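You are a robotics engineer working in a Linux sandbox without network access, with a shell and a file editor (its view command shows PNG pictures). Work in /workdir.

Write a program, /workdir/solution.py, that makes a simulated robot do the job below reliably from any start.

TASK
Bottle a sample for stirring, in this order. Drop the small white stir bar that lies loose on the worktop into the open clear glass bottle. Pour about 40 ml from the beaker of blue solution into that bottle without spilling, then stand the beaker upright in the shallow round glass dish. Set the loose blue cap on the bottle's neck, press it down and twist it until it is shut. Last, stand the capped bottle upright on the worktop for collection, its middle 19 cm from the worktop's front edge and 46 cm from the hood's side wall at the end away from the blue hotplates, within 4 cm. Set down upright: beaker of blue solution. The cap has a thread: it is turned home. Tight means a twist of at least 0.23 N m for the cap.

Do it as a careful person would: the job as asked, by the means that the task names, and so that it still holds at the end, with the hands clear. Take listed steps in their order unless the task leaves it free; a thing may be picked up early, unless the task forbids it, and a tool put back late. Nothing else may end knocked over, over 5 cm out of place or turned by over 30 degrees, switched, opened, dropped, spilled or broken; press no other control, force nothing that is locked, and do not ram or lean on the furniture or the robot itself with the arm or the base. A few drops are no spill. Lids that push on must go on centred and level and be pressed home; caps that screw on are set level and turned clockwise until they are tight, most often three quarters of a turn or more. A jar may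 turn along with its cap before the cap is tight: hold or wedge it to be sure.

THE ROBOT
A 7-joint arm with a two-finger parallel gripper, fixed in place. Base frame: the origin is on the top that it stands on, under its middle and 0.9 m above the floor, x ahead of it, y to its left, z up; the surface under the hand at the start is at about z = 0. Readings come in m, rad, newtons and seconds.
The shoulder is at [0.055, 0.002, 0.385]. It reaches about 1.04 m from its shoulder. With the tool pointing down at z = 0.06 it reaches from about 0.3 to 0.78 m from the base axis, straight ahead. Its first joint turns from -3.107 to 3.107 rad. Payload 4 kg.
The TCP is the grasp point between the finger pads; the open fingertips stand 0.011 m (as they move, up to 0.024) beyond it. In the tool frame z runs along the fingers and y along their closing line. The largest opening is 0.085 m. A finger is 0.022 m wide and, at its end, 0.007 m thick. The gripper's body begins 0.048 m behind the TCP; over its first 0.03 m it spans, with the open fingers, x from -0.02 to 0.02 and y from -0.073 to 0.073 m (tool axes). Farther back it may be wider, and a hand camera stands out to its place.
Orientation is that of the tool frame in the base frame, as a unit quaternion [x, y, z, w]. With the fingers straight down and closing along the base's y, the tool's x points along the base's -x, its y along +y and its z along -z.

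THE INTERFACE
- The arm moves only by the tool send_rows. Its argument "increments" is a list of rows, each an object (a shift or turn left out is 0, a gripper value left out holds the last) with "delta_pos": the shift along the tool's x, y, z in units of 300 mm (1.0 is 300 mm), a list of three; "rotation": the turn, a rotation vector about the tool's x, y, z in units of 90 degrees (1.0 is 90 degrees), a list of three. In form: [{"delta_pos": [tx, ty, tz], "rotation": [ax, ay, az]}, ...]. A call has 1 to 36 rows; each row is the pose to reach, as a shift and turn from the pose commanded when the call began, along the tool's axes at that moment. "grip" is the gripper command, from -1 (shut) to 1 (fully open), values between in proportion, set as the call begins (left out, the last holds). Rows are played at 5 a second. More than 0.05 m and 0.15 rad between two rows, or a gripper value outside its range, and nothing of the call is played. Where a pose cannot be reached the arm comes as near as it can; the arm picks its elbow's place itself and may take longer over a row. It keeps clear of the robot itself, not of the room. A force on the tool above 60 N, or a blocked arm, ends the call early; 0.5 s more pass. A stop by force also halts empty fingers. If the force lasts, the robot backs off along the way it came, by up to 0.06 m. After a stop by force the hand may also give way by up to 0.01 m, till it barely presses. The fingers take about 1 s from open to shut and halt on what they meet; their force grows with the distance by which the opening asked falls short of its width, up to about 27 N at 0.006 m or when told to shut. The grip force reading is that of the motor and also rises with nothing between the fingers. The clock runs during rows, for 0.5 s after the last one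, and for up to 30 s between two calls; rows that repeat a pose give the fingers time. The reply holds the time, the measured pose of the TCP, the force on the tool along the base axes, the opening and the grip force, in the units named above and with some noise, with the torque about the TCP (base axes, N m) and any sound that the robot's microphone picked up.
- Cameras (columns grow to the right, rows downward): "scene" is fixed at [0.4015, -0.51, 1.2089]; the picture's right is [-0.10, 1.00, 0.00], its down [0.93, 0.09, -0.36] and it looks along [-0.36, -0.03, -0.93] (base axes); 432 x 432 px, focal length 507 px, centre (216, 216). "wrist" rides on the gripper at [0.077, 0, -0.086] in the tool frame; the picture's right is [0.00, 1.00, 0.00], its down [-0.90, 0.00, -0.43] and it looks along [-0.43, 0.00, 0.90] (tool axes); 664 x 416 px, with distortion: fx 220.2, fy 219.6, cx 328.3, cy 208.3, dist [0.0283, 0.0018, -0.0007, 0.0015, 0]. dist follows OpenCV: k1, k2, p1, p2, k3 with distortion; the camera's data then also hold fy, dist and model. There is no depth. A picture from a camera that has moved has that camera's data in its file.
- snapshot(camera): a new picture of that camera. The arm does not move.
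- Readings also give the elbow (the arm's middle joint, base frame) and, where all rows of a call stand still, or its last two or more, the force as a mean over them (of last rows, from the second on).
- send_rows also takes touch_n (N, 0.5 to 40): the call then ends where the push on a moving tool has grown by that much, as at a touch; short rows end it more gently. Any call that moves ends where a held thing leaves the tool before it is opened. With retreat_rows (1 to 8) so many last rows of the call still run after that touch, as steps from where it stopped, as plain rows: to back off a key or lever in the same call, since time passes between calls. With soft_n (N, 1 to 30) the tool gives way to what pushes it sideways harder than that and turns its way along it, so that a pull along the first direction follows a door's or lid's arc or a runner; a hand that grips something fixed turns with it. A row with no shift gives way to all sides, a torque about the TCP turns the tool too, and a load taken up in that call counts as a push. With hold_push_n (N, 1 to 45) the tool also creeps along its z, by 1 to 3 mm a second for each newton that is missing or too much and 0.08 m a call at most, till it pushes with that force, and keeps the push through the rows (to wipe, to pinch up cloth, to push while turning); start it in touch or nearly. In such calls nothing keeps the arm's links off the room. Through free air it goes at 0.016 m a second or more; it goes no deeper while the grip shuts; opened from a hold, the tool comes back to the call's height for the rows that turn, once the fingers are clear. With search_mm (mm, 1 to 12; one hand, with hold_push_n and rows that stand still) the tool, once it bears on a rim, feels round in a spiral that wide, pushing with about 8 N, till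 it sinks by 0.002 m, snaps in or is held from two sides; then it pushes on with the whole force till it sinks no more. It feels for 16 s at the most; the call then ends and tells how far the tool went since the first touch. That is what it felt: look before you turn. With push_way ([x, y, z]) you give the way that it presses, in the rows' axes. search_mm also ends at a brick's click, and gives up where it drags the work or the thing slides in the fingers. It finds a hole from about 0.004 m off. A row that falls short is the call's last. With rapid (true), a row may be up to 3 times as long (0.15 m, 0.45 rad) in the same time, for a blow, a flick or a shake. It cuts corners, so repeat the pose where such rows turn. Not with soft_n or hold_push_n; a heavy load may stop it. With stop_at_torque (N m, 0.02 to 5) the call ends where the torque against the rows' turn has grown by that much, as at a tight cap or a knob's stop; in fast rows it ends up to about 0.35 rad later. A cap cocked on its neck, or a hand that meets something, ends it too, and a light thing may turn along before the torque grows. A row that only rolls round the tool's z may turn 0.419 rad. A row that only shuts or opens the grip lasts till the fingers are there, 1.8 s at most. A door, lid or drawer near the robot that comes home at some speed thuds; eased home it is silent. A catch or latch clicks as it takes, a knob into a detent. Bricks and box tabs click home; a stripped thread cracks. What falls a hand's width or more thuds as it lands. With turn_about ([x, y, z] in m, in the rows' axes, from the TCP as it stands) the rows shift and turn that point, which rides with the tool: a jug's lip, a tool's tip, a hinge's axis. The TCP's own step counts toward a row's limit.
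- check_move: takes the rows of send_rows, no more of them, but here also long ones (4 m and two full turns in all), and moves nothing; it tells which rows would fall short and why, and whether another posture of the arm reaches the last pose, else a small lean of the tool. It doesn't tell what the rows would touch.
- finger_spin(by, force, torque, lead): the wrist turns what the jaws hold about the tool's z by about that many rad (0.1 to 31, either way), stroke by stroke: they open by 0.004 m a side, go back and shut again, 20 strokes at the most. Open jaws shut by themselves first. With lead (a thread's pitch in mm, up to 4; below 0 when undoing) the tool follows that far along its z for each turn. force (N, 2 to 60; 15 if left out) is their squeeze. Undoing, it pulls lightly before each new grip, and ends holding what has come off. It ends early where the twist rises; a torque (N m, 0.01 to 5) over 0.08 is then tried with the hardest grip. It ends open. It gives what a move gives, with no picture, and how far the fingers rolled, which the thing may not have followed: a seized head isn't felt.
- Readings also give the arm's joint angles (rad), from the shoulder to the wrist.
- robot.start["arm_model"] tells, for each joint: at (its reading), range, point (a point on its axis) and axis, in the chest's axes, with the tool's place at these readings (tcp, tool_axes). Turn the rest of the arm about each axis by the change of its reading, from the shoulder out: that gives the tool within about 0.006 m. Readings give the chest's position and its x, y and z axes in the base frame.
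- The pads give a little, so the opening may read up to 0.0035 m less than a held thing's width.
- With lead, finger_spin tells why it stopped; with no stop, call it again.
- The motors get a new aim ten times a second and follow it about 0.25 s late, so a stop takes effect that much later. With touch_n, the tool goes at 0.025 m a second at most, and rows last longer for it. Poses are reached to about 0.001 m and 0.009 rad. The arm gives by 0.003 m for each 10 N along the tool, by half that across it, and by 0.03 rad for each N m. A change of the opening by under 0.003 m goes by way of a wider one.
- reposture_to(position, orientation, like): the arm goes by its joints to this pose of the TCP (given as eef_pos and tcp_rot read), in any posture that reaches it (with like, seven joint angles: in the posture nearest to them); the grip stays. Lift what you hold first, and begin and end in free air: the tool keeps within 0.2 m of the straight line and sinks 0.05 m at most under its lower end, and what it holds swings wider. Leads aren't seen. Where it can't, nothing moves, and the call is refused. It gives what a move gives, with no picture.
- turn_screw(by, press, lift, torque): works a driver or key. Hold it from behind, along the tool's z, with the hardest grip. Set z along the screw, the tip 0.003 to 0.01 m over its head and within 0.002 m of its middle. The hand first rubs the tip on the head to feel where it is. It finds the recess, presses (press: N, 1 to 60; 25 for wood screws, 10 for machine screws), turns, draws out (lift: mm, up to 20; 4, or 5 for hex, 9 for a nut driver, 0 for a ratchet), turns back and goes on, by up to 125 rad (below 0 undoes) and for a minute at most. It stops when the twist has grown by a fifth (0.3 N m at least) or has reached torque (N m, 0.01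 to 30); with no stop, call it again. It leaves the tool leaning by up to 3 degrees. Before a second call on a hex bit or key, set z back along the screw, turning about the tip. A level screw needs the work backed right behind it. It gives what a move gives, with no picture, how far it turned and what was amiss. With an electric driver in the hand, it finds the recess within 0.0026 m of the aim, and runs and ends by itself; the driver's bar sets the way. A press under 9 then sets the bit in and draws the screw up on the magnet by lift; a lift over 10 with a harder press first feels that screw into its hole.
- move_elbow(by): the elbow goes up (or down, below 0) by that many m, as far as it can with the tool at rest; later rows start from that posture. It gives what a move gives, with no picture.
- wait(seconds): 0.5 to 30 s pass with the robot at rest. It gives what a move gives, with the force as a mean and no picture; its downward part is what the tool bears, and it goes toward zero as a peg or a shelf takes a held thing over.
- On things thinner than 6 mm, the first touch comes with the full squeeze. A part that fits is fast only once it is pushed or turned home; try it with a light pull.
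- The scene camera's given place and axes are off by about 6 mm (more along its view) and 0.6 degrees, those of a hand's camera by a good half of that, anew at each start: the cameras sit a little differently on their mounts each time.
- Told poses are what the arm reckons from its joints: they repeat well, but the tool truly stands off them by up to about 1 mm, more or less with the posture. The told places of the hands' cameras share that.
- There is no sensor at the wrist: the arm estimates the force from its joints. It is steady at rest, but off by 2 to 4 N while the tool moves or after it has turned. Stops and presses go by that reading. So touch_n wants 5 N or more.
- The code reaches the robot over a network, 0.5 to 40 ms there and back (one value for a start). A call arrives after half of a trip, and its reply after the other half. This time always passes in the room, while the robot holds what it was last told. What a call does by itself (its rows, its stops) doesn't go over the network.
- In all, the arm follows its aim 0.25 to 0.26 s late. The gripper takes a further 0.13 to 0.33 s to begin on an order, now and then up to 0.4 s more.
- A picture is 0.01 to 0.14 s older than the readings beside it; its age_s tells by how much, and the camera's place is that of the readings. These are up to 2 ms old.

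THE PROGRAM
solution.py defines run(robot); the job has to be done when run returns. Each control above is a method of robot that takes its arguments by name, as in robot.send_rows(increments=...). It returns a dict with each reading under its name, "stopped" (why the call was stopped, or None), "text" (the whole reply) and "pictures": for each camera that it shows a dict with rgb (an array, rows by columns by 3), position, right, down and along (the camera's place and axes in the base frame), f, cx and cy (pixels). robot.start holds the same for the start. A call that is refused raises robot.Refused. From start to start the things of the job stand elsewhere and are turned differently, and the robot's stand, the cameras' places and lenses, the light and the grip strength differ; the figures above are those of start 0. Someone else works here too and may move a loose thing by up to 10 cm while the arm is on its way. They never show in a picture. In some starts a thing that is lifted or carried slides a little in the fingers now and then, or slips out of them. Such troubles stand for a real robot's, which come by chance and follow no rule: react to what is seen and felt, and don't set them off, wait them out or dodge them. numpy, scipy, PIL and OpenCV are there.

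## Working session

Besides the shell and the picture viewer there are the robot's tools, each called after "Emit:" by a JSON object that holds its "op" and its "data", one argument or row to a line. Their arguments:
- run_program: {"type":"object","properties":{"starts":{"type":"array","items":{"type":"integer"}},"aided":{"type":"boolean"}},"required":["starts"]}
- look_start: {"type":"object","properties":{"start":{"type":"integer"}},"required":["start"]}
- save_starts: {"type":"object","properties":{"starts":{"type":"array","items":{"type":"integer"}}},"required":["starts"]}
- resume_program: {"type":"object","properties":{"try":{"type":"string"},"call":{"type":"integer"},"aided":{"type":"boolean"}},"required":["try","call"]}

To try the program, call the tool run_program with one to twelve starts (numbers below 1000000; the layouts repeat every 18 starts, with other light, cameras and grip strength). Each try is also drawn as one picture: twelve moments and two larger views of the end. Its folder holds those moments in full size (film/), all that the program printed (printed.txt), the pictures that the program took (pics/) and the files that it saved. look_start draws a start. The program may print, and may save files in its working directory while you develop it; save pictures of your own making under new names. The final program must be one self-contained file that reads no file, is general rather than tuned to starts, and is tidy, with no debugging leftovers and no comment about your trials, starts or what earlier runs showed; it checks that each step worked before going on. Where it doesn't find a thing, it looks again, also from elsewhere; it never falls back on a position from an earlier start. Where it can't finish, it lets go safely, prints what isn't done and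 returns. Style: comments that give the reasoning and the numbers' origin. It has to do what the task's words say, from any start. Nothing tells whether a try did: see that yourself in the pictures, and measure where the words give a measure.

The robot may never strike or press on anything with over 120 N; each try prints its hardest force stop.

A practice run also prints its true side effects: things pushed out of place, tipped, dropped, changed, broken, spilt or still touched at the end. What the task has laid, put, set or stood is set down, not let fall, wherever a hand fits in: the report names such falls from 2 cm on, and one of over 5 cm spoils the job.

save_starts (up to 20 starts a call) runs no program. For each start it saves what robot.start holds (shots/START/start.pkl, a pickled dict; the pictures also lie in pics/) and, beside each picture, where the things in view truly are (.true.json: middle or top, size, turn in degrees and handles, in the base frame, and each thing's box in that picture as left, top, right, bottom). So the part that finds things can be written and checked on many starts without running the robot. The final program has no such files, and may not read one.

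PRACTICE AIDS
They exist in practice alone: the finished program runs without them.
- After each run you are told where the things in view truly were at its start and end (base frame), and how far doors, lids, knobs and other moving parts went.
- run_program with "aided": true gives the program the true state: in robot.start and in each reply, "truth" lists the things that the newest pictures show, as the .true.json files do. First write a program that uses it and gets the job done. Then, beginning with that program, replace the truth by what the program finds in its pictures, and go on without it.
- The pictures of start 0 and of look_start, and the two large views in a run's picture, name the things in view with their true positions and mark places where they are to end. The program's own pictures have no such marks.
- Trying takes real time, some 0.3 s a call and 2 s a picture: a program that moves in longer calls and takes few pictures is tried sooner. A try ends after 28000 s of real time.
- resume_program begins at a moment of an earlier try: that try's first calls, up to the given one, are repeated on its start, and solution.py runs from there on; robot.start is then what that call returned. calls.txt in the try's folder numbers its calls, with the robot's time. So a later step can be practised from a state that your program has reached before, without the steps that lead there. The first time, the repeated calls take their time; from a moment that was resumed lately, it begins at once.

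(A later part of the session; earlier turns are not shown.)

Emit:
{"op": "run_program", "data": {
  "starts": [41,42,43,44,45,48],
  "aided": true
}}

```text
start 41: the program ran to its end; ended at 858 s after 474 calls; force stops 0; side effects: none; picture: runs/042_start41/film.png
truly, at the start (base frame, m): long stir bar middle [0.039, -0.286, 0.005], turned -37.0 degrees; sample bottle middle [0.009, -0.49, 0.068], turned 158.0 degrees; beaker of blue solution middle [-0.097, -0.801, 0.038], turned 88.0 degrees; glass dish middle [0.03, -0.797, 0.007], turned 43.0 degrees; hood worktop front top [-0.015, -0.41, 0.0], turned 90.0 degrees
truly, at the end (base frame, m): sample bottle middle [-0.018, -0.603, 0.068], turned 167.0 degrees; beaker of blue solution middle [0.031, -0.799, 0.042], turned 29.0 degrees; glass dish middle [0.03, -0.797, 0.007], turned 43.0 degrees; hood worktop front top [-0.015, -0.41, 0.0], turned 90.0 degrees; cap middle [-0.018, -0.603, 0.129], turned 27.0 degrees; teaspoon middle [-0.18, -0.75, 0.007], turned 95.0 degrees; conical flask middle [-0.21, -0.38, 0.073], turned 90.0 degrees; jar lid middle [-0.31, -0.775, 0.09], turned 90.0 degrees; digital scale tare button middle [-0.174, -0.865, 0.019], slid to -0.0 (shut 0.0, open 0.002); sponge middle [-0.325, -0.635, 0.016]; salt jar middle [-0.31, -0.775, 0.047], turned 90.0 degrees; cork ring middle [-0.335, -0.52, 0.015], turned 90.0 degrees; small funnel middle [-0.33, -0.38, 0.048], turned 90.0 degrees; lab beaker middle [-0.21, -0.26, 0.048], turned 130.0 degrees; digital scale middle [-0.26, -0.92, 0.009], turned 90.0 degrees
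truly, parts that move: water valve turns from 0 (shut) to 180 (open) degrees: 0 at the start, 0 to 0 on the way, 0 at the end; digital scale tare button slides from 0 (shut) to 2 (open) mm: -0 at the start, -0 to -0 on the way, -0 at the end; hood fan switch turns from -11 (shut) to 11 (open) degrees: 11 at the start, 11 to 11 on the way, 11 at the end; hood light switch turns from -11 (shut) to 11 (open) degrees: 11 at the start, 11 to 11 on the way, 11 at the end; dial turns from 0 (shut) to 355 (open) degrees: 0 at the start, 0 to 0 on the way, 0 at the end; nitrogen valve turns from 0 (shut) to 180 (open) degrees: 0 at the start, 0 to 0 on the way, 0 at the end
Next: drop the stir bar into the bottle.
Next: pour 40 ml into the bottle.
Next: stand the beaker in the dish.
Next: set the cap on the bottle.
Next: tighten the cap.
Next: stand the bottle at its place.
Next: see that bottle and bar are at rest.
Done, with 40 ml poured.
clock 849.5 looks 101 real 2287 cpu 85

start 42: the program ran to its end; ended at 530 s after 313 calls; force stops 0; side effects: none; picture: runs/042_start42/film.png
truly, at the start (base frame, m): long stir bar middle [-0.037, 0.408, 0.005], turned 81.0 degrees; sample bottle middle [0.031, 0.496, 0.068], turned 170.0 degrees; beaker of blue solution middle [0.058, 0.72, 0.038], turned -73.0 degrees; glass dish middle [-0.041, 0.772, 0.007], turned 178.0 degrees; hood worktop front top [0.015, 0.41, 0.0], turned -90.0 degrees; cap middle [0.01, 0.62, 0.013], turned -90.0 degrees
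truly, at the end (base frame, m): sample bottle middle [0.021, 0.606, 0.068], turned -131.0 degrees; beaker of blue solution middle [-0.042, 0.771, 0.042], turned -64.0 degrees; glass dish middle [-0.041, 0.772, 0.007], turned 178.0 degrees; hood worktop front top [0.015, 0.41, 0.0], turned -90.0 degrees; cap middle [0.021, 0.606, 0.129], turned -98.0 degrees; teaspoon middle [0.18, 0.75, 0.007], turned -85.0 degrees; conical flask middle [0.21, 0.38, 0.073], turned -90.0 degrees; jar lid middle [0.31, 0.775, 0.09], turned -90.0 degrees; digital scale tare button middle [0.174, 0.865, 0.019], slid to -0.0 (shut 0.0, open 0.002); sponge middle [0.325, 0.635, 0.016]; salt jar middle [0.31, 0.775, 0.047], turned -90.0 degrees; cork ring middle [0.335, 0.52, 0.015], turned -90.0 degrees; small funnel middle [0.33, 0.38, 0.048], turned -90.0 degrees; lab beaker middle [0.21, 0.26, 0.048], turned -50.0 degrees; bottle cap middle [0.45, 0.615, 0.127], turned -104.0 degrees; digital scale middle [0.26, 0.92, 0.009], turned -90.0 degrees
truly, parts that move: water valve turns from 0 (shut) to 180 (open) degrees: 0 at the start, 0 to 0 on the way, 0 at the end; digital scale tare button slides from 0 (shut) to 2 (open) mm: -0 at the start, -0 to -0 on the way, -0 at the end; hood fan switch turns from -11 (shut) to 11 (open) degrees: 11 at the start, 11 to 11 on the way, 11 at the end; hood light switch turns from -11 (shut) to 11 (open) degrees: 11 at the start, 11 to 11 on the way, 11 at the end; dial turns from 0 (shut) to 355 (open) degrees: 0 at the start, 0 to 0 on the way, 0 at the end; nitrogen valve turns from 0 (shut) to 180 (open) degrees: 0 at the start, 0 to 0 on the way, 0 at the end
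Next: drop the stir bar into the bottle.
Next: pour 40 ml into the bottle.
Next: stand the beaker in the dish.
Next: set the cap on the bottle.
Next: tighten the cap.
Next: stand the bottle at its place.
Next: see that bottle and bar are at rest.
Done, with 40 ml poured.
clock 522.1 looks 90 real 954 cpu 63

start 43: the program ran to its end; ended at 804 s after 435 calls; force stops 0; side effects: none; picture: runs/042_start43/film.png
truly, at the start (base frame, m): long stir bar middle [-0.101, 0.559, 0.005], turned -75.0 degrees; sample bottle middle [0.032, 0.562, 0.068], turned -82.0 degrees; beaker of blue solution middle [0.002, 0.781, 0.038], turned 143.0 degrees; glass dish middle [-0.047, 0.899, 0.007], turned -145.0 degrees; hood worktop front top [0.015, 0.46, 0.0], turned -90.0 degrees; conical flask middle [0.21, 0.43, 0.073], turned -90.0 degrees; lab beaker middle [0.21, 0.31, 0.048], turned -50.0 degrees
truly, at the end (base frame, m): sample bottle middle [0.022, 0.653, 0.068], turned 91.0 degrees; beaker of blue solution middle [-0.046, 0.9, 0.042], turned -119.0 degrees; glass dish middle [-0.047, 0.899, 0.007], turned -145.0 degrees; hood worktop front top [0.015, 0.46, 0.0], turned -90.0 degrees; cap middle [0.022, 0.653, 0.129], turned 11.0 degrees; teaspoon middle [0.18, 0.8, 0.007], turned -85.0 degrees; conical flask middle [0.21, 0.43, 0.073], turned -90.0 degrees; digital scale tare button middle [0.174, 0.915, 0.019], slid to -0.0 (shut 0.0, open 0.002); salt jar middle [0.31, 0.825, 0.047], turned -90.0 degrees; cork ring middle [0.335, 0.57, 0.015], turned -90.0 degrees; small funnel middle [0.33, 0.43, 0.048], turned -90.0 degrees; lab beaker middle [0.21, 0.31, 0.048], turned -50.0 degrees; bottle cap middle [0.45, 0.665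, 0.127], turned -104.0 degrees; digital scale middle [0.26, 0.97, 0.009], turned -90.0 degrees
truly, parts that move: water valve turns from 0 (shut) to 180 (open) degrees: 0 at the start, 0 to 0 on the way, 0 at the end; digital scale tare button slides from 0 (shut) to 2 (open) mm: -0 at the start, -0 to -0 on the way, -0 at the end; hood fan switch turns from -11 (shut) to 11 (open) degrees: 11 at the start, 11 to 11 on the way, 11 at the end; nitrogen valve turns from 0 (shut) to 180 (open) degrees: 0 at the start, 0 to 0 on the way, 0 at the end; dial turns from 0 (shut) to 355 (open) degrees: 0 at the start, 0 to 0 on the way, 0 at the end; hood light switch turns from -11 (shut) to 11 (open) degrees: 11 at the start, 11 to 11 on the way, 11 at the end
Next: drop the stir bar into the bottle.
Trouble: the bar does not show in the bottle.
Next: pour 40 ml into the bottle.
Next: stand the beaker in the dish.
Next: set the cap on the bottle.
Next: tighten the cap.
Next: stand the bottle at its place.
Next: see that bottle and bar are at rest.
Done, with 38 ml poured.
clock 796.0 looks 111 real 1532 cpu 147

start 44: the program ran to its end; ended at 732 s after 409 calls; force stops 0; side effects: none; picture: runs/042_start44/film.png
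truly, at the start (base frame, m): long stir bar middle [0.0, 0.289, 0.005], turned -51.0 degrees; sample bottle middle [0.031, 0.51, 0.068], turned -71.0 degrees; beaker of blue solution middle [-0.046, 0.715, 0.038], turned 78.0 degrees; glass dish middle [0.057, 0.827, 0.007], turned 14.0 degrees; hood worktop front top [0.015, 0.41, 0.0], turned -90.0 degrees
truly, at the end (base frame, m): sample bottle middle [0.021, 0.605, 0.068], turned -62.0 degrees; beaker of blue solution middle [0.056, 0.828, 0.042], turned -60.0 degrees; glass dish middle [0.057, 0.827, 0.007], turned 14.0 degrees; hood worktop front top [0.015, 0.41, 0.0], turned -90.0 degrees; cap middle [0.021, 0.605, 0.129], turned -153.0 degrees; teaspoon middle [0.18, 0.75, 0.007], turned -85.0 degrees; conical flask middle [0.21, 0.38, 0.073], turned -90.0 degrees; digital scale tare button middle [0.174, 0.865, 0.019], slid to -0.0 (shut 0.0, open 0.002); sponge middle [0.325, 0.635, 0.016]; lab beaker middle [0.21, 0.26, 0.048], turned -50.0 degrees; digital scale middle [0.26, 0.92, 0.009], turned -90.0 degrees
truly, parts that move: water valve turns from 0 (shut) to 180 (open) degrees: 0 at the start, 0 to 0 on the way, 0 at the end; digital scale tare button slides from 0 (shut) to 2 (open) mm: -0 at the start, -0 to -0 on the way, -0 at the end; hood fan switch turns from -11 (shut) to 11 (open) degrees: 11 at the start, 11 to 11 on the way, 11 at the end; hood light switch turns from -11 (shut) to 11 (open) degrees: 11 at the start, 11 to 11 on the way, 11 at the end; dial turns from 0 (shut) to 355 (open) degrees: 0 at the start, 0 to 0 on the way, 0 at the end; nitrogen valve turns from 0 (shut) to 180 (open) degrees: 0 at the start, 0 to 0 on the way, 0 at the end
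Next: drop the stir bar into the bottle.
Trouble: the bar does not show in the bottle.
Next: pour 40 ml into the bottle.
Next: stand the beaker in the dish.
Next: set the cap on the bottle.
Next: tighten the cap.
Next: stand the bottle at its place.
Next: see that bottle and bar are at rest.
Done, with 39 ml poured.
clock 723.5 looks 108 real 1259 cpu 81

start 45: the program ran to its end; ended at 730 s after 429 calls; force stops 0; side effects: none; picture: runs/042_start45/film.png
truly, at the start (base frame, m): long stir bar middle [-0.042, 0.43, 0.005], turned 139.0 degrees; sample bottle middle [0.004, 0.521, 0.068], turned -77.0 degrees; beaker of blue solution middle [0.101, 0.506, 0.038], turned -7.0 degrees; glass dish middle [0.038, 0.781, 0.007], turned 53.0 degrees; hood worktop front top [0.015, 0.41, 0.0], turned -90.0 degrees; conical flask middle [0.21, 0.38, 0.073], turned -90.0 degrees; lab beaker middle [0.21, 0.26, 0.048], turned -50.0 degrees; small funnel middle [0.33, 0.38, 0.048], turned -90.0 degrees; test tube middle [0.458, 0.408, 0.079], turned 107.0 degrees; beaker of water middle [0.21, 0.15, 0.048], turned -90.0 degrees; test tube middle [0.458, 0.469, 0.079], turned 119.0 degrees; measuring cylinder middle [0.47, 0.27, 0.125], turned -90.0 degrees; test tube middle [0.454, 0.499, 0.079], turned 158.0 degrees; test tube middle [0.488, 0.378, 0.079], turned 144.0 degrees; cork ring middle [0.335, 0.52, 0.015], turned -90.0 degrees; test tube middle [0.454, 0.529, 0.079], turned 158.0 degrees
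truly, at the end (base frame, m): sample bottle middle [0.021, 0.606, 0.068], turned 34.0 degrees; beaker of blue solution middle [0.036, 0.781, 0.042], turned -30.0 degrees; glass dish middle [0.038, 0.781, 0.007], turned 53.0 degrees; hood worktop front top [0.015, 0.41, 0.0], turned -90.0 degrees; conical flask middle [0.21, 0.38, 0.073], turned -90.0 degrees; cap middle [0.021, 0.606, 0.129], turned -51.0 degrees; lab beaker middle [0.21, 0.26, 0.048], turned -50.0 degrees; small funnel middle [0.33, 0.38, 0.048], turned -90.0 degrees; cork ring middle [0.335, 0.52, 0.015], turned -90.0 degrees; sponge middle [0.325, 0.635, 0.016]; test tube middle [0.458, 0.408, 0.079], turned 107.0 degrees; test tube middle [0.454, 0.529, 0.079], turned 158.0 degrees; beaker of water middle [0.21, 0.15, 0.048], turned -90.0 degrees; digital probe thermometer middle [0.402, 0.261, 0.007], turned -90.0 degrees; bottle cap middle [0.45, 0.615, 0.127], turned -104.0 degrees; teaspoon middle [0.18, 0.75, 0.007], turned -85.0 degrees
truly, parts that move: water valve turns from 0 (shut) to 180 (open) degrees: 0 at the start, 0 to 0 on the way, 0 at the end; digital scale tare button slides from 0 (shut) to 2 (open) mm: -0 at the start, -0 to -0 on the way, -0 at the end; hood fan switch turns from -11 (shut) to 11 (open) degrees: 11 at the start, 11 to 11 on the way, 11 at the end; hood light switch turns from -11 (shut) to 11 (open) degrees: 11 at the start, 11 to 11 on the way, 11 at the end; dial turns from 0 (shut) to 355 (open) degrees: 0 at the start, 0 to 0 on the way, 0 at the end; nitrogen valve turns from 0 (shut) to 180 (open) degrees: 0 at the start, 0 to 0 on the way, 0 at the end
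Next: drop the stir bar into the bottle.
Next: pour 40 ml into the bottle.
Trouble: the arm was stopped: stopped in row 8: the held thing left the tool; the commanded pose is now the measured one.
Next: pour 40 ml into the bottle.
Trouble: there is no clear way to the bottle with the beaker.
Next: pour 40 ml into the bottle.
Next: stand the beaker in the dish.
Next: set the cap on the bottle.
Next: tighten the cap.
Next: stand the bottle at its place.
Next: see that bottle and bar are at rest.
Trouble: the stir bar keeps moving in the bottle.
Next: see that bottle and bar are at rest.
Done, with 43 ml poured.
clock 703.4 looks 124 real 1845 cpu 111

start 48: the program ran to its end; ended at 826 s after 479 calls; force stops 0; side effects: none; picture: runs/042_start48/film.png
truly, at the start (base frame, m): long stir bar middle [0.091, -0.365, 0.005], turned 3.0 degrees; sample bottle middle [0.013, -0.538, 0.068], turned 111.0 degrees; beaker of blue solution middle [0.076, -0.695, 0.038], turned -34.0 degrees; glass dish middle [0.073, -0.817, 0.009], turned 50.0 degrees; hood worktop front top [-0.015, -0.41, 0.0], turned 90.0 degrees; conical flask middle [-0.21, -0.38, 0.073], turned 90.0 degrees; lab beaker middle [-0.21, -0.26, 0.048], turned 130.0 degrees
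truly, at the end (base frame, m): sample bottle middle [-0.022, -0.603, 0.068], turned 108.0 degrees; beaker of blue solution middle [0.074, -0.814, 0.043], turned 88.0 degrees; glass dish middle [0.072, -0.817, 0.008], turned 50.0 degrees; hood worktop front top [-0.015, -0.41, 0.0], turned 90.0 degrees; cap middle [-0.022, -0.603, 0.129], turned 15.0 degrees; teaspoon middle [-0.18, -0.75, 0.007], turned 95.0 degrees; conical flask middle [-0.21, -0.38, 0.073], turned 90.0 degrees; digital scale tare button middle [-0.174, -0.865, 0.019], slid to -0.0 (shut 0.0, open 0.002); sponge middle [-0.325, -0.635, 0.016]; small funnel middle [-0.33, -0.38, 0.048], turned 90.0 degrees; lab beaker middle [-0.21, -0.26, 0.048], turned 130.0 degrees; digital scale middle [-0.26, -0.92, 0.009], turned 90.0 degrees
truly, parts that move: water valve turns from 0 (shut) to 180 (open) degrees: 0 at the start, 0 to 0 on the way, 0 at the end; digital scale tare button slides from 0 (shut) to 2 (open) mm: -0 at the start, -0 to -0 on the way, -0 at the end; hood fan switch turns from -11 (shut) to 11 (open) degrees: 11 at the start, 11 to 11 on the way, 11 at the end; hood light switch turns from -11 (shut) to 11 (open) degrees: 11 at the start, 11 to 11 on the way, 11 at the end; dial turns from 0 (shut) to 355 (open) degrees: 0 at the start, 0 to 0 on the way, 0 at the end; nitrogen valve turns from 0 (shut) to 180 (open) degrees: 0 at the start, 0 to 0 on the way, 0 at the end
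Next: drop the stir bar into the bottle.
Next: pour 40 ml into the bottle.
Next: stand the beaker in the dish.
Trouble: there is no clear way to the dish with the beaker.
Next: stand the beaker in the dish.
Next: set the cap on the bottle.
Next: tighten the cap.
Next: stand the bottle at its place.
Next: see that bottle and bar are at rest.
Done, with 41 ml poured.
clock 818.0 looks 120 real 2009 cpu 89
```

```bash
cd /workdir && wc -l src/*.py dev/*.py && cat src/p0_head.py src/p1_kin.py
```

```text
    86 src/p0_head.py
   330 src/p1_kin.py
    86 src/p2_view.py
   373 src/p3_find.py
   342 src/p4_hand.py
   475 src/p5_job.py
    17 dev/azscan.py
    38 dev/base.py
    25 dev/dbg.py
    17 dev/e1.py
    34 dev/e2.py
    43 dev/e3.py
    13 dev/e4.py
    36 dev/e5.py
    26 dev/e6.py
    27 dev/e7.py
    23 dev/e8.py
     5 dev/ed.py
    15 dev/exp_bar.py
    25 dev/exp_fold.py
     5 dev/exp_out.py
     7 dev/exp_post.py
    23 dev/exp_top.py
     8 dev/exp_wait.py
    17 dev/fake.py
    16 dev/iktest.py
    17 dev/kin.py
    60 dev/log.py
    29 dev/measure.py
    31 dev/measure2.py
    14 dev/mont.py
     7 dev/mpics.py
    18 dev/off.py
    25 dev/overlay.py
    16 dev/replay.py
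    19 dev/shift.py
    19 dev/t1.py
     7 dev/t2.py
    11 dev/t3.py
    34 dev/t4.py
     9 dev/t5.py
    11 dev/t58.py
    26 dev/t6.py
     8 dev/t7.py
     6 dev/t8.py
    10 dev/t9.py
    15 dev/tbar.py
    12 dev/tbarw.py
    42 dev/tclut.py
    16 dev/tfind.py
    17 dev/tgauge.py
    13 dev/tjump.py
    30 dev/tp10.py
    48 dev/tplan.py
    21 dev/trim.py
    13 dev/tstart.py
     9 dev/tstart2.py
    11 dev/vm.py
  2736 total
from collections import namedtuple

import cv2
import numpy as np
from scipy import ndimage, optimize
from scipy.spatial import cKDTree
from scipy.spatial.transform import Rotation

UP = np.array([0.0, 0.0, 1.0])
NOTHING = np.zeros((0, 3))
rad = np.radians

WIDE_MARGIN, GOOD_MARGIN, LEAST_MARGIN = 0.03, 0.02, 0.008
CAMERA = np.array([0.077, 0.0, -0.086])

# The things of the job as stacks of cylinders (radius, top). Once it wears its cap, the bottle is 'capped'.
BODIES = {'bottle': [(0.035, 0.095), (0.028, 0.105), (0.021, 0.138)],
          'capped': [(0.035, 0.095), (0.028, 0.105), (0.024, 0.146)],
          'beaker': [(0.031, 0.077)], 'dish': [(0.044, 0.015)], 'cap': [(0.024, 0.027)], 'bar': [(0.017, 0.01)]}


class Trouble(Exception):
    """A step did not go as planned; the text says what was seen or felt."""


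def heading(azimuth):
    return np.array([np.cos(azimuth), np.sin(azimuth), 0.0])


def wrap(angle):
    return (angle + np.pi) % (2 * np.pi) - np.pi


def turn(vector):
    return Rotation.from_rotvec(vector).as_matrix()


def at(xy, z):
    return np.array([xy[0], xy[1], z])


def apart(a, b):
    return np.linalg.norm(np.subtract(a[:2], b[:2]))


def azimuth_of(vector):
    return np.arctan2(vector[1], vector[0])


def tool_axes(azimuth, lean=0.0):
    """Tool frame with a level closing line: the camera's side faces the azimuth,
    and the fingers, from pointing straight down, swing that way by lean."""
    h = heading(azimuth)
    z = np.sin(lean) * h - np.cos(lean) * UP
    x = np.cos(lean) * h + np.sin(lean) * UP
    return np.column_stack([x, np.cross(z, x), z])


def compose(a, b):
    """The pose b, given in the frame a; a pose is (position, axes)."""
    return a[0] + a[1] @ b[0], a[1] @ b[1]


def inverse(pose):
    return -pose[1].T @ pose[0], pose[1].T


def shifted(pose, by):
    return pose[0] + by, pose[1]


def raised(pose, z):
    return at(pose[0], z), pose[1]


def line(start, end, step=0.03, swing=0.12):
    """Rows from one pose (left out) straight to another."""
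    (p0, r0), (p1, r1) = start, end
    rot = Rotation.from_matrix(r0.T @ r1).as_rotvec()
    n = int(max(1, np.ceil(np.linalg.norm(p1 - p0) / step), np.ceil(np.linalg.norm(rot) / swing)))
    return [(p0 + (p1 - p0) * k / n, r0 @ turn(rot * k / n)) for k in range(1, n + 1)]


def polyline(poses, step=0.03, swing=0.12):
    return [row for a, b in zip(poses, poses[1:]) for row in line(a, b, step, swing)]


# ---------------------------------------------------------------- the arm and its room

class Kinematics:
    """The arm model of robot.start in the hood frame, for many postures at once."""

    def __init__(self, start, frame):
        model = start['arm_model']
        chest = frame @ np.array(start['chest axes']).T
        origin = frame @ np.array(start['chest position'])
        self.zero = np.array(model['at'])
        self.limits = np.array(model['range'])
        self.points = np.array(model['point']) @ chest.T + origin
        axes = np.array(model['axis']) @ chest.T
        self.axes = axes / np.linalg.norm(axes, axis=1, keepdims=True)
        self.cross = [np.cross(np.eye(3), a) for a in self.axes]
        self.tcp = chest @ np.array(model['tcp']) + origin
        self.tool = Rotation.from_matrix(chest @ np.array(model['tool_axes']).T).as_matrix()
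        self.frame = frame

    def forward(self, q):
        """TCP, tool axes, joint points and joint axes for each row of q."""
        r = np.tile(np.eye(3), (len(q), 1, 1))
        t = np.zeros((len(q), 3))
        points, axes = [], []
        for i, k in enumerate(self.cross):
            points.append(r @ self.points[i] + t)
            axes.append(r @ self.axes[i])
            a = (q[:, i] - self.zero[i])[:, None, None]
            r = r @ (np.eye(3) + np.sin(a) * k + (1 - np.cos(a)) * (k @ k))
            t = points[-1] - r @ self.points[i]
        return r @ self.tcp + t, r @ self.tool, np.stack(points, 1), np.stack(axes, 1)

    def step(self, q, pose, rounds=2):
        """The least joint motion to a pose, which is how send_rows picks its elbow.
        Returns the postures and how far each missed before the last round."""
        for _ in range(rounds):
            p, r, points, axes = self.forward(q)
            jac = np.concatenate([np.cross(axes, p[:, None] - points), axes], 2)
            error = np.c_[pose[0] - p, Rotation.from_matrix(pose[1] @ r.transpose(0, 2, 1)).as_rotvec()]
            gram = jac.transpose(0, 2, 1) @ jac + 1e-5 * np.eye(6)
            q = q + np.clip((jac @ np.linalg.solve(gram, error[:, :, None]))[:, :, 0], -0.5, 0.5)
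        return q, np.linalg.norm(error[:, :3], axis=1)

    def postures(self, pose):
        """Postures that reach a pose, with the elbow swung round the line from shoulder to wrist."""
        _, _, straight, _ = self.forward(np.zeros((1, 7)))
        base = straight[0] @ self.frame
        shoulder = np.array([base[0, 0], base[0, 1], base[1, 2]])
        upper, fore = base[3, 2] - base[1, 2], base[5, 2] - base[3, 2]
        r = self.frame.T @ pose[1]
        way = self.frame.T @ pose[0] - r[:, 2] * np.linalg.norm(self.tcp - self.points[5]) - shoulder
        d = np.linalg.norm(way)
        if not upper - fore + 0.05 < d < upper + fore - 0.001:
            return np.zeros((0, 7))
        n = way / d
        side = np.cross(UP, n) / np.linalg.norm(np.cross(UP, n))
        along = (upper ** 2 - fore ** 2 + d * d) / (2 * d)
        seeds = []
        for swivel in rad(np.arange(-90, 91, 10)):
            out = np.cos(swivel) * np.cross(n, side) + np.sin(swivel) * side
            elbow = along * n + np.sqrt(upper ** 2 - along ** 2) * out
            q1, q2 = np.arctan2(elbow[1], elbow[0]), np.arccos(elbow[2] / upper)
            f = Rotation.from_euler('ZY', [q1, q2]).inv().apply((way - elbow) / fore)
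            q3, q4 = np.arctan2(-f[1], f[0]), np.arccos(np.clip(f[2], -1, 1))
            m = (turn(UP * q1) @ Rotation.from_euler('YZY', [q2, -q3, q4]).as_matrix()).T @ r @ turn(UP * np.pi)
            q5, q6 = -np.arctan2(m[1, 2], m[0, 2]), np.arccos(np.clip(m[2, 2], -1, 1))
            q7 = -np.arctan2(m[2, 1], -m[2, 0])
            seeds.append([q1, q2, q3, q4, q5, q6, q7])
            seeds.append([q1, q2, q3, q4, wrap(q5 + np.pi), -q6, wrap(q7 + np.pi)])
        q, miss = self.step(np.array(seeds), pose, 5)
        return q[(miss < 1e-3) & (self.slack(q) > 0)]

    def slack(self, q):
        """Angle left to the nearest joint limit. A nearly straight elbow moves
        sluggishly, so its last 0.15 rad count as used up."""
        return np.minimum(np.minimum(q - self.limits[:, 0], self.limits[:, 1] - q).min(1), q[:, 3] - 0.15)


def finger_tip(gap):
    """How far the tips stand beyond the TCP: the fingers swing on links of 57.5 mm,
    from 11 mm when open to 24 mm when shut."""
    return 0.011 + np.sqrt(0.0575 ** 2 - (gap / 2 - 0.0055) ** 2) - 0.044


def hand_points(gap):
    """Points on the outline of fingers, linkage, body, cameras and wrist (tool frame)."""
    tip, half = finger_tip(gap), gap / 2
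    knuckle = 0.062 + 0.011 * gap / 0.085
    outline = [(tip, half + 0.007, 0.011), (tip - 0.02, half + 0.009, 0.011),
               (tip - 0.048, half + 0.031, 0.014), (-0.07, knuckle, 0.02), (-0.092, knuckle, 0.02)]
    points = []
    for a, b in zip(outline, outline[1:]):
        for z, y, x in np.linspace(a, b, 4):
            points += [(i * x, j * y, z) for i in (-1, 0, 1) for j in (-1, 1)]
    points += [(i * 0.011, j * half, tip) for i in (-1, 0, 1) for j in (-1, 1)]
    points += [(i * 0.02, y, -0.05) for i in (-1, 0, 1) for y in np.linspace(-0.04, 0.04, 5)]
    ring = np.linspace(0, 2 * np.pi, 16, endpoint=False)
    for z in np.arange(-0.08, -0.32, -0.02):
        r = 0.04 if z > -0.135 else 0.048
        points += [(r * np.cos(a), r * np.sin(a), z) for a in ring]
    points += [(x, y, z) for x in (0.06, 0.08, 0.098) for y in (-0.02, 0, 0.02) for z in (-0.075, -0.095, -0.115)]
    points += [(x, y, z) for x in (0.05, 0.078) for y in (-0.048, -0.024, 0, 0.024, 0.048) for z in (-0.135, -0.17)]
    return np.array(points)


def box_distance(p, low, high):
    """Below zero inside the box."""
    out = np.maximum(np.array(low) - p, p - np.array(high))
    return np.linalg.norm(np.maximum(out, 0), axis=-1) + np.minimum(out.max(-1), 0)


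class Room:
    """What the arm must keep off: the hood, the robot's own stand and the things on the worktop."""

    def __init__(self, frame):
        self.frame = frame
        self.front = -0.175
        self.wall = 1.07
        self.places = {}
        self.clutter = None

    def furniture(self, p):
        """Distances from the stand's plate, post and camera head, the sash's rail and handle, and two walls."""
        base = p @ self.frame
        return np.array([box_distance(base, (-0.095, -0.135, 0), (0.122, 0.217, 0.105)),
                         np.hypot(base[..., 0] + 0.065, base[..., 1] - 0.17) - 0.03,
                         box_distance(base, (-0.1, 0.125, 0.825), (0.005, 0.21, 0.925)),
                         box_distance(p, (self.front + 0.035, -9, 0.775), (self.front + 0.085, 9, 9)),
                         np.hypot(p[..., 0] - self.front + 0.01, p[..., 2] - 0.805) - 0.014,
                         self.wall - p[..., 1], self.front + 0.68 - p[..., 0]])

    def loose(self, p, skip=()):
        d = np.full(p.shape[:-1], 0.06)
        for name, place in self.places.items():
            if name not in skip:
                for radius, top in BODIES[name]:
                    out, over = np.linalg.norm(p[..., :2] - place[:2], axis=-1) - radius, p[..., 2] - top
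                    d = np.minimum(d, np.hypot(np.maximum(out, 0), np.maximum(over, 0))
                                   + np.minimum(np.maximum(out, over), 0))
        if self.clutter is not None:
            d = np.minimum(d, self.clutter.query(p, distance_upper_bound=0.06)[0])
        return d

    def hand(self, poses, gap, skip=(), load=NOTHING):
        """Least distance of the hand and its load from all but the things in skip.
        Fingers and load may come down to the worktop."""
        outline = np.vstack([hand_points(gap), load])
        p = np.array([outline @ r.T + position for position, r in poses])
        body = p[:, outline[:, 2] < -0.045]
        return min(self.furniture(p).min(), self.loose(p, skip).min(), body[..., 2].min())

    def links(self, joints):
        """Least distance of upper arm, forearm and wrist from the room, indexed [obstacle, posture]."""
        parts = [(1, 3, np.linspace(0.25, 1, 6), 0.052), (3, 3, [0], 0.066), (3, 5, np.linspace(0, 1, 11), 0.05)]
        p = np.stack([joints[:, a] + s * (joints[:, b] - joints[:, a]) for a, b, ss, _ in parts for s in ss], 1)
        radius = np.array([r for _, _, ss, r in parts for _ in ss])
        # Glassware is up to 0.15 m high near the front and 0.26 m at the back.
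        over = p[..., 2] - np.where(p[..., 0] > self.front + 0.55, 0.26, 0.15)
        return (np.concatenate([self.furniture(p), [over]]) - radius).min(2)


class Arm:
    """The robot's controls in the hood frame, with every move checked against the room first."""

    def __init__(self, robot, frame, room):
        self.robot, self.frame, self.room = robot, frame, room
        self.kin = Kinematics(robot.start, frame)
        self.refused, self.blocks = [], 0
        self.read(robot.start)
        self.aim = self.pose

    def read(self, reply):
        self.reply = reply
        self.pose = (self.frame @ np.array(reply['eef_pos']),
                     self.frame @ Rotation.from_quat(reply['tcp_rot']).as_matrix())
        self.q = np.array(reply['joint angles'])
        self.gap = reply['finger_gap']
        self.force = self.frame @ np.array(reply.get('mean force', reply['contact_force']))
        return reply

    def margins(self, q):
        """How far (m) each posture is from the room. Joint limits count too, 0.1 rad as 1 cm."""
        return np.minimum(self.room.links(self.kin.forward(q)[2]).min(0), self.kin.slack(q) / 10)

    def rate(self, q, rows):
        """Least margin of each starting posture along the rows, and the postures at the end.
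        The present posture may be left however tight it is, as long as it gets no tighter."""
        least, excused = np.full(len(q), 0.06), np.full(len(q), np.inf)
        if len(q) == 1 and (q == self.q).all():
            excused = self.margins(self.kin.step(q, self.aim)[0]) - 0.001
        for pose in rows:
            q, miss = self.kin.step(q, pose)
            margin = self.margins(q)
            excused[margin >= GOOD_MARGIN] = np.inf
            margin = np.where(margin >= excused, np.maximum(margin, 2 * LEAST_MARGIN), margin)
            least = np.min([least, margin, np.where(miss < 0.012, 1, -miss)], 0)
            if least.max() < 0:
                break
        return least, q

    def play(self, rows, **options):
        """Sends rows; returns why the call was stopped, or None."""
        for i in range(0, len(rows), 36):
            part = rows[i:i + 36]
            p0, r0 = self.aim
            increments = [{'delta_pos': (r0.T @ (p - p0) / 0.3).tolist(),
                           'rotation': (Rotation.from_matrix(r0.T @ r).as_rotvec() / (np.pi / 2)).tolist()}
                          for p, r in part]
            stopped = self.read(self.robot.send_rows(increments=increments, **options))['stopped']
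            self.aim = self.pose if stopped or 'hold_push_n' in options else part[-1]
            if stopped:
                return stopped
        return None

    def go(self, position, axes=None, step=0.03, swing=0.12, **options):
        target = (np.array(position, float), self.aim[1] if axes is None else axes)
        return self.play(line(self.aim, target, step, swing) + [target], **options)

    def grip(self, gap):
        self.play([self.aim], grip=float(np.clip(2 * gap / 0.085 - 1, -1, 1)))

    def joint_way(self, q0, q1):
        """Margin of the straight way in joint space, along which reposture_to goes."""
        if any(np.abs(np.r_[q0, q1] - way).max() < 0.3 for way in self.refused):
            return -1.0
        n = int(np.abs(q1 - q0).max() / 0.06) + 3
        p, r, joints, _ = self.kin.forward(np.linspace(q0, q1, n))
        chord = np.linspace(p[0], p[-1], 30)
        stray = np.linalg.norm(p[:, None] - chord, axis=2).min(1).max()
        if stray > 0.18 or p[:, 2].min() < min(p[0, 2], p[-1, 2]) - 0.04:
            return -1.0
        links, poses = self.room.links(joints), list(zip(p, r))
        least = np.r_[links.min(1), self.room.hand(poses, self.gap) - 0.02]
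        first = np.r_[links[:, 0], self.room.hand(poses[:1], self.gap) - 0.02]
        # What is close already may be left, as long as it comes no closer.
        return np.where(least > first - 0.001, np.maximum(least, GOOD_MARGIN + 0.001), least).min()

    def reposture(self, q):
        """False if the robot finds no way there. A way that failed is not asked for again."""
        (position,), (axes,), _, _ = self.kin.forward(q[None])
        way = np.r_[self.q, q]
        try:
            self.read(self.robot.reposture_to(
                position=(self.frame.T @ position).tolist(),
                orientation=Rotation.from_matrix(self.frame.T @ axes).as_quat().tolist(), like=q.tolist()))
        except self.robot.Refused:
            self.refused.append(way)
            return False
        self.aim = self.pose
        if self.reply['stopped']:
            self.refused.append(way)
            self.blocks += 1
            raise Trouble(f"the arm met something: {self.reply['stopped']}")
        return True

    def route(self, pose, then=()):
        """The best way to a pose in free air from which the rows in then can follow:
        its margin, and the postures to pass by reposture_to (none: straight rows will do)."""
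        rows, then = line(self.aim, pose), list(then)
        best = min(self.rate(self.q[None], rows + then)[0][0], self.room.hand(rows, self.gap) - 0.015), []
        if best[0] >= WIDE_MARGIN:
            return best
        goals = self.kin.postures(pose)
        if not len(goals):
            return best
        margins = np.minimum(self.rate(goals, [pose] + then)[0], WIDE_MARGIN)
        order = [i for i in np.argsort(0.001 * np.abs(goals - self.q).sum(1) - margins) if margins[i] > 0]
        for i in order:
            if margins[i] > best[0] + 0.002:
                margin = min(margins[i], self.joint_way(self.q, goals[i]))
                if margin > best[0] + 0.002:
                    best = margin, [goals[i]]
        if best[0] >= GOOD_MARGIN or not order:
            return best
        for q in self.stretched():
            first = self.joint_way(self.q, q)
            for i in order[:6]:
                if min(first, margins[i]) > best[0] + 0.002:
                    margin = min(first, margins[i], self.joint_way(q, goals[i]))
                    if margin > best[0] + 0.002:
                        best = margin, [q, goals[i]]
        return best

    def stretched(self):
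        """Postures over the worktop in which the elbow is low and passes under the sash."""
        return np.vstack([self.kin.postures((np.array([0.02, reach, 0.27]), tool_axes(rad(90), rad(15))))
                          for reach in (0.7, 0.55)])

    def travel(self, pose, then=()):
        """Goes to a pose in free air; False if there is no safe way."""
        for _ in range(6):
            margin, stops = self.route(pose, then)
            if margin < LEAST_MARGIN:
                break
            if all(self.reposture(q) for q in stops):
                return not self.go(*pose)
        return False

    def is_aloft(self, q):
        """Behind the robot and overhead nothing has been seen. There the arm keeps well above the
        tallest glassware and below the camera head, with the hand clear of its own upper arm."""
        (tcp,), _, (joints,), _ = self.kin.forward(q[None])
        heights = np.r_[joints[3:, 2] - 0.15, tcp[2]]
        own = np.linalg.norm(np.linspace(joints[1], joints[3], 6) - tcp, axis=1).min()
        return self.kin.slack(q[None])[0] > 0.1 and 0.35 < heights.min() and heights.max() < 0.75 and own > 0.17

    def leave_corner(self):
        """The arm may begin wedged under the sash or behind the stand's post. A tree of short random joint
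        moves is grown until the worktop can be reached, and the way through it is taken with short cuts."""
        goals = self.stretched()
        goals = goals[self.margins(goals) >= WIDE_MARGIN]
        rng, ways = np.random.default_rng(len(self.refused)), [[self.q]]
        for _ in range(20000):
            aim = self.q + rng.uniform(-2, 2, 7)
            way = ways[np.abs([way[-1][:4] for way in ways] - aim[:4]).sum(1).argmin()]
            q = way[-1] + np.clip(aim - way[-1], -0.5, 0.5) * rng.random(7) * [1, 1, 1, 1, 0.5, 1, 0]
            if self.is_aloft(q) and self.joint_way(way[-1], q) >= LEAST_MARGIN:
                ways.append(way + [q])
                goal = goals[np.abs(goals - q).sum(1).argmin()]
                if self.joint_way(q, goal) >= LEAST_MARGIN:
                    break
        else:
            raise Trouble('the arm finds no way out of its corner')
        left = ways[-1][1:] + [goal]
        while left:
            far = max(i for i, q in enumerate(left) if i == 0 or self.joint_way(self.q, q) >= GOOD_MARGIN)
            if not self.reposture(left[far]):
                return
            left = left[far + 1:]
```

```bash
cd /workdir && cat src/p2_view.py
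```

```text
# ---------------------------------------------------------------- pictures

class View:
    """A wrist picture with its camera in the hood frame. mount holds the shift (m) and
    turn (rad), in the camera's own axes, by which its told place is off; all views share it."""

    def __init__(self, picture, frame, mount, tool, gap, load=NOTHING):
        self.rgb = picture['rgb'].astype(np.float32) + 8
        self.grey = np.log(self.rgb.mean(2))
        self.told = (frame @ np.array(picture['position']),
                     frame @ np.column_stack([picture[k] for k in ('right', 'down', 'along')]))
        self.matrix = np.array([[picture['f'], 0, picture['cx']],
                                [0, picture.get('fy', picture['f']), picture['cy']], [0, 0, 1.0]])
        self.dist = np.array(picture.get('dist', np.zeros(5)), float)
        self.mount, self.tool = mount, tool
        self.open = self.past_hand(gap, load)
        # The worktop's colour takes the camera's colour cast out of what counts as blue.
        floor = grid(-0.08, 0.14, 0.25, 1.0, 0.0, 0.01)
        colours = self.sample(self.rgb, floor)[self.sees(floor)]
        self.worktop = np.median(colours if len(colours) > 20 else self.rgb[self.open > 0], 0)
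        self.white = np.log(self.rgb[..., 2])
        self.blue = np.log(self.rgb[..., 2] / self.rgb[..., 0] * self.worktop[0] / self.worktop[2])

    def camera(self, mount=None):
        mount = self.mount if mount is None else mount
        return self.told[0] + self.told[1] @ mount[:3], self.told[1] @ turn(mount[3:])

    def project(self, p):
        position, axes = self.camera()
        x, y, depth = (axes.T @ (p - position).reshape(-1, 3).T).astype(np.float32)
        depth = np.maximum(depth, 1e-3)
        x, y = np.clip(x / depth, -3, 3), np.clip(y / depth, -3, 3)
        k1, k2, p1, p2, k3 = self.dist.tolist()
        (fx, _, cx), (_, fy, cy), _ = self.matrix.tolist()
        r = x * x + y * y
        g = 1 + r * (k1 + r * (k2 + r * k3))
        x, y = x * g + 2 * p1 * x * y + p2 * (r + 2 * x * x), y * g + p1 * (r + 2 * y * y) + 2 * p2 * x * y
        return np.stack([fx * x + cx, fy * y + cy], -1).reshape(p.shape[:-1] + (2,))

    def rays(self, pixels):
        """Directions through pixels, in the camera's axes."""
        flat = cv2.undistortPoints(np.array(pixels, float).reshape(-1, 1, 2), self.matrix, self.dist)[:, 0]
        return np.c_[flat, np.ones(len(flat))]

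    def onto(self, rays, point, normal=UP, mount=None):
        """Where rays meet the plane through point."""
        position, axes = self.camera(mount)
        d = rays @ axes.T
        return position + d * ((point - position) @ normal / (d @ normal))[:, None]

    def sample(self, image, p):
        return cv2.remap(image, self.project(p), None, cv2.INTER_LINEAR, borderMode=cv2.BORDER_CONSTANT)

    def sees(self, p):
        return self.sample(self.open, p) > 0.99

    def past_hand(self, gap, load):
        """1 where the room is in view, 0 where fingers, linkage, palm or the thing held are."""
        tip, half = finger_tip(gap), gap / 2
        parts = [[(x, y, z) for x in (-0.037, 0.037) for y in (-0.04, 0.04) for z in (-0.075, -0.06)]]
        # Pad, finger and knuckle of one side: half their width, and their corners as (y, z).
        links = [(0.011, [(half, tip), (half + 0.007, tip), (half, tip - 0.04), (half + 0.01, tip - 0.04)]),
                 (0.014, [(half + 0.008, tip - 0.02), (half + 0.004, tip - 0.05), (half + 0.03, tip - 0.046)]),
                 (0.02, [(half, tip - 0.046), (half + 0.012, tip - 0.046), (0.003, -0.078), (0.022, -0.078)]),
                 (0.009, [(half + 0.02, tip - 0.048), (half + 0.031, tip - 0.048), (0.03, -0.078), (0.075, -0.078)])]
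        parts += [[(i * width, side * y, z) for i in (-1, 1) for y, z in corners]
                  for side in (-1, 1) for width, corners in links]
        mask = np.ones(self.grey.shape, np.uint8)
        for corners in parts + ([load] if len(load) else []):
            self.blank(mask, np.array(corners) @ self.tool[1].T + self.tool[0])
        return cv2.erode(mask, np.ones((9, 9), np.uint8)).astype(np.float32)

    def blank(self, mask, corners):
        cv2.fillConvexPoly(mask, cv2.convexHull(self.project(corners).astype(np.int32)), 0)


def grid(x0, x1, y0, y1, z, cell):
    """Points of a level plane, indexed [x, y]."""
    x, y = np.meshgrid(np.arange(x0, x1, cell), np.arange(y0, y1, cell), indexing='ij')
    return np.stack([x, y, np.full_like(x, z)], -1)


def around(centre, reach):
    return centre[0] - reach, centre[0] + reach, centre[1] - reach, centre[1] + reach
```

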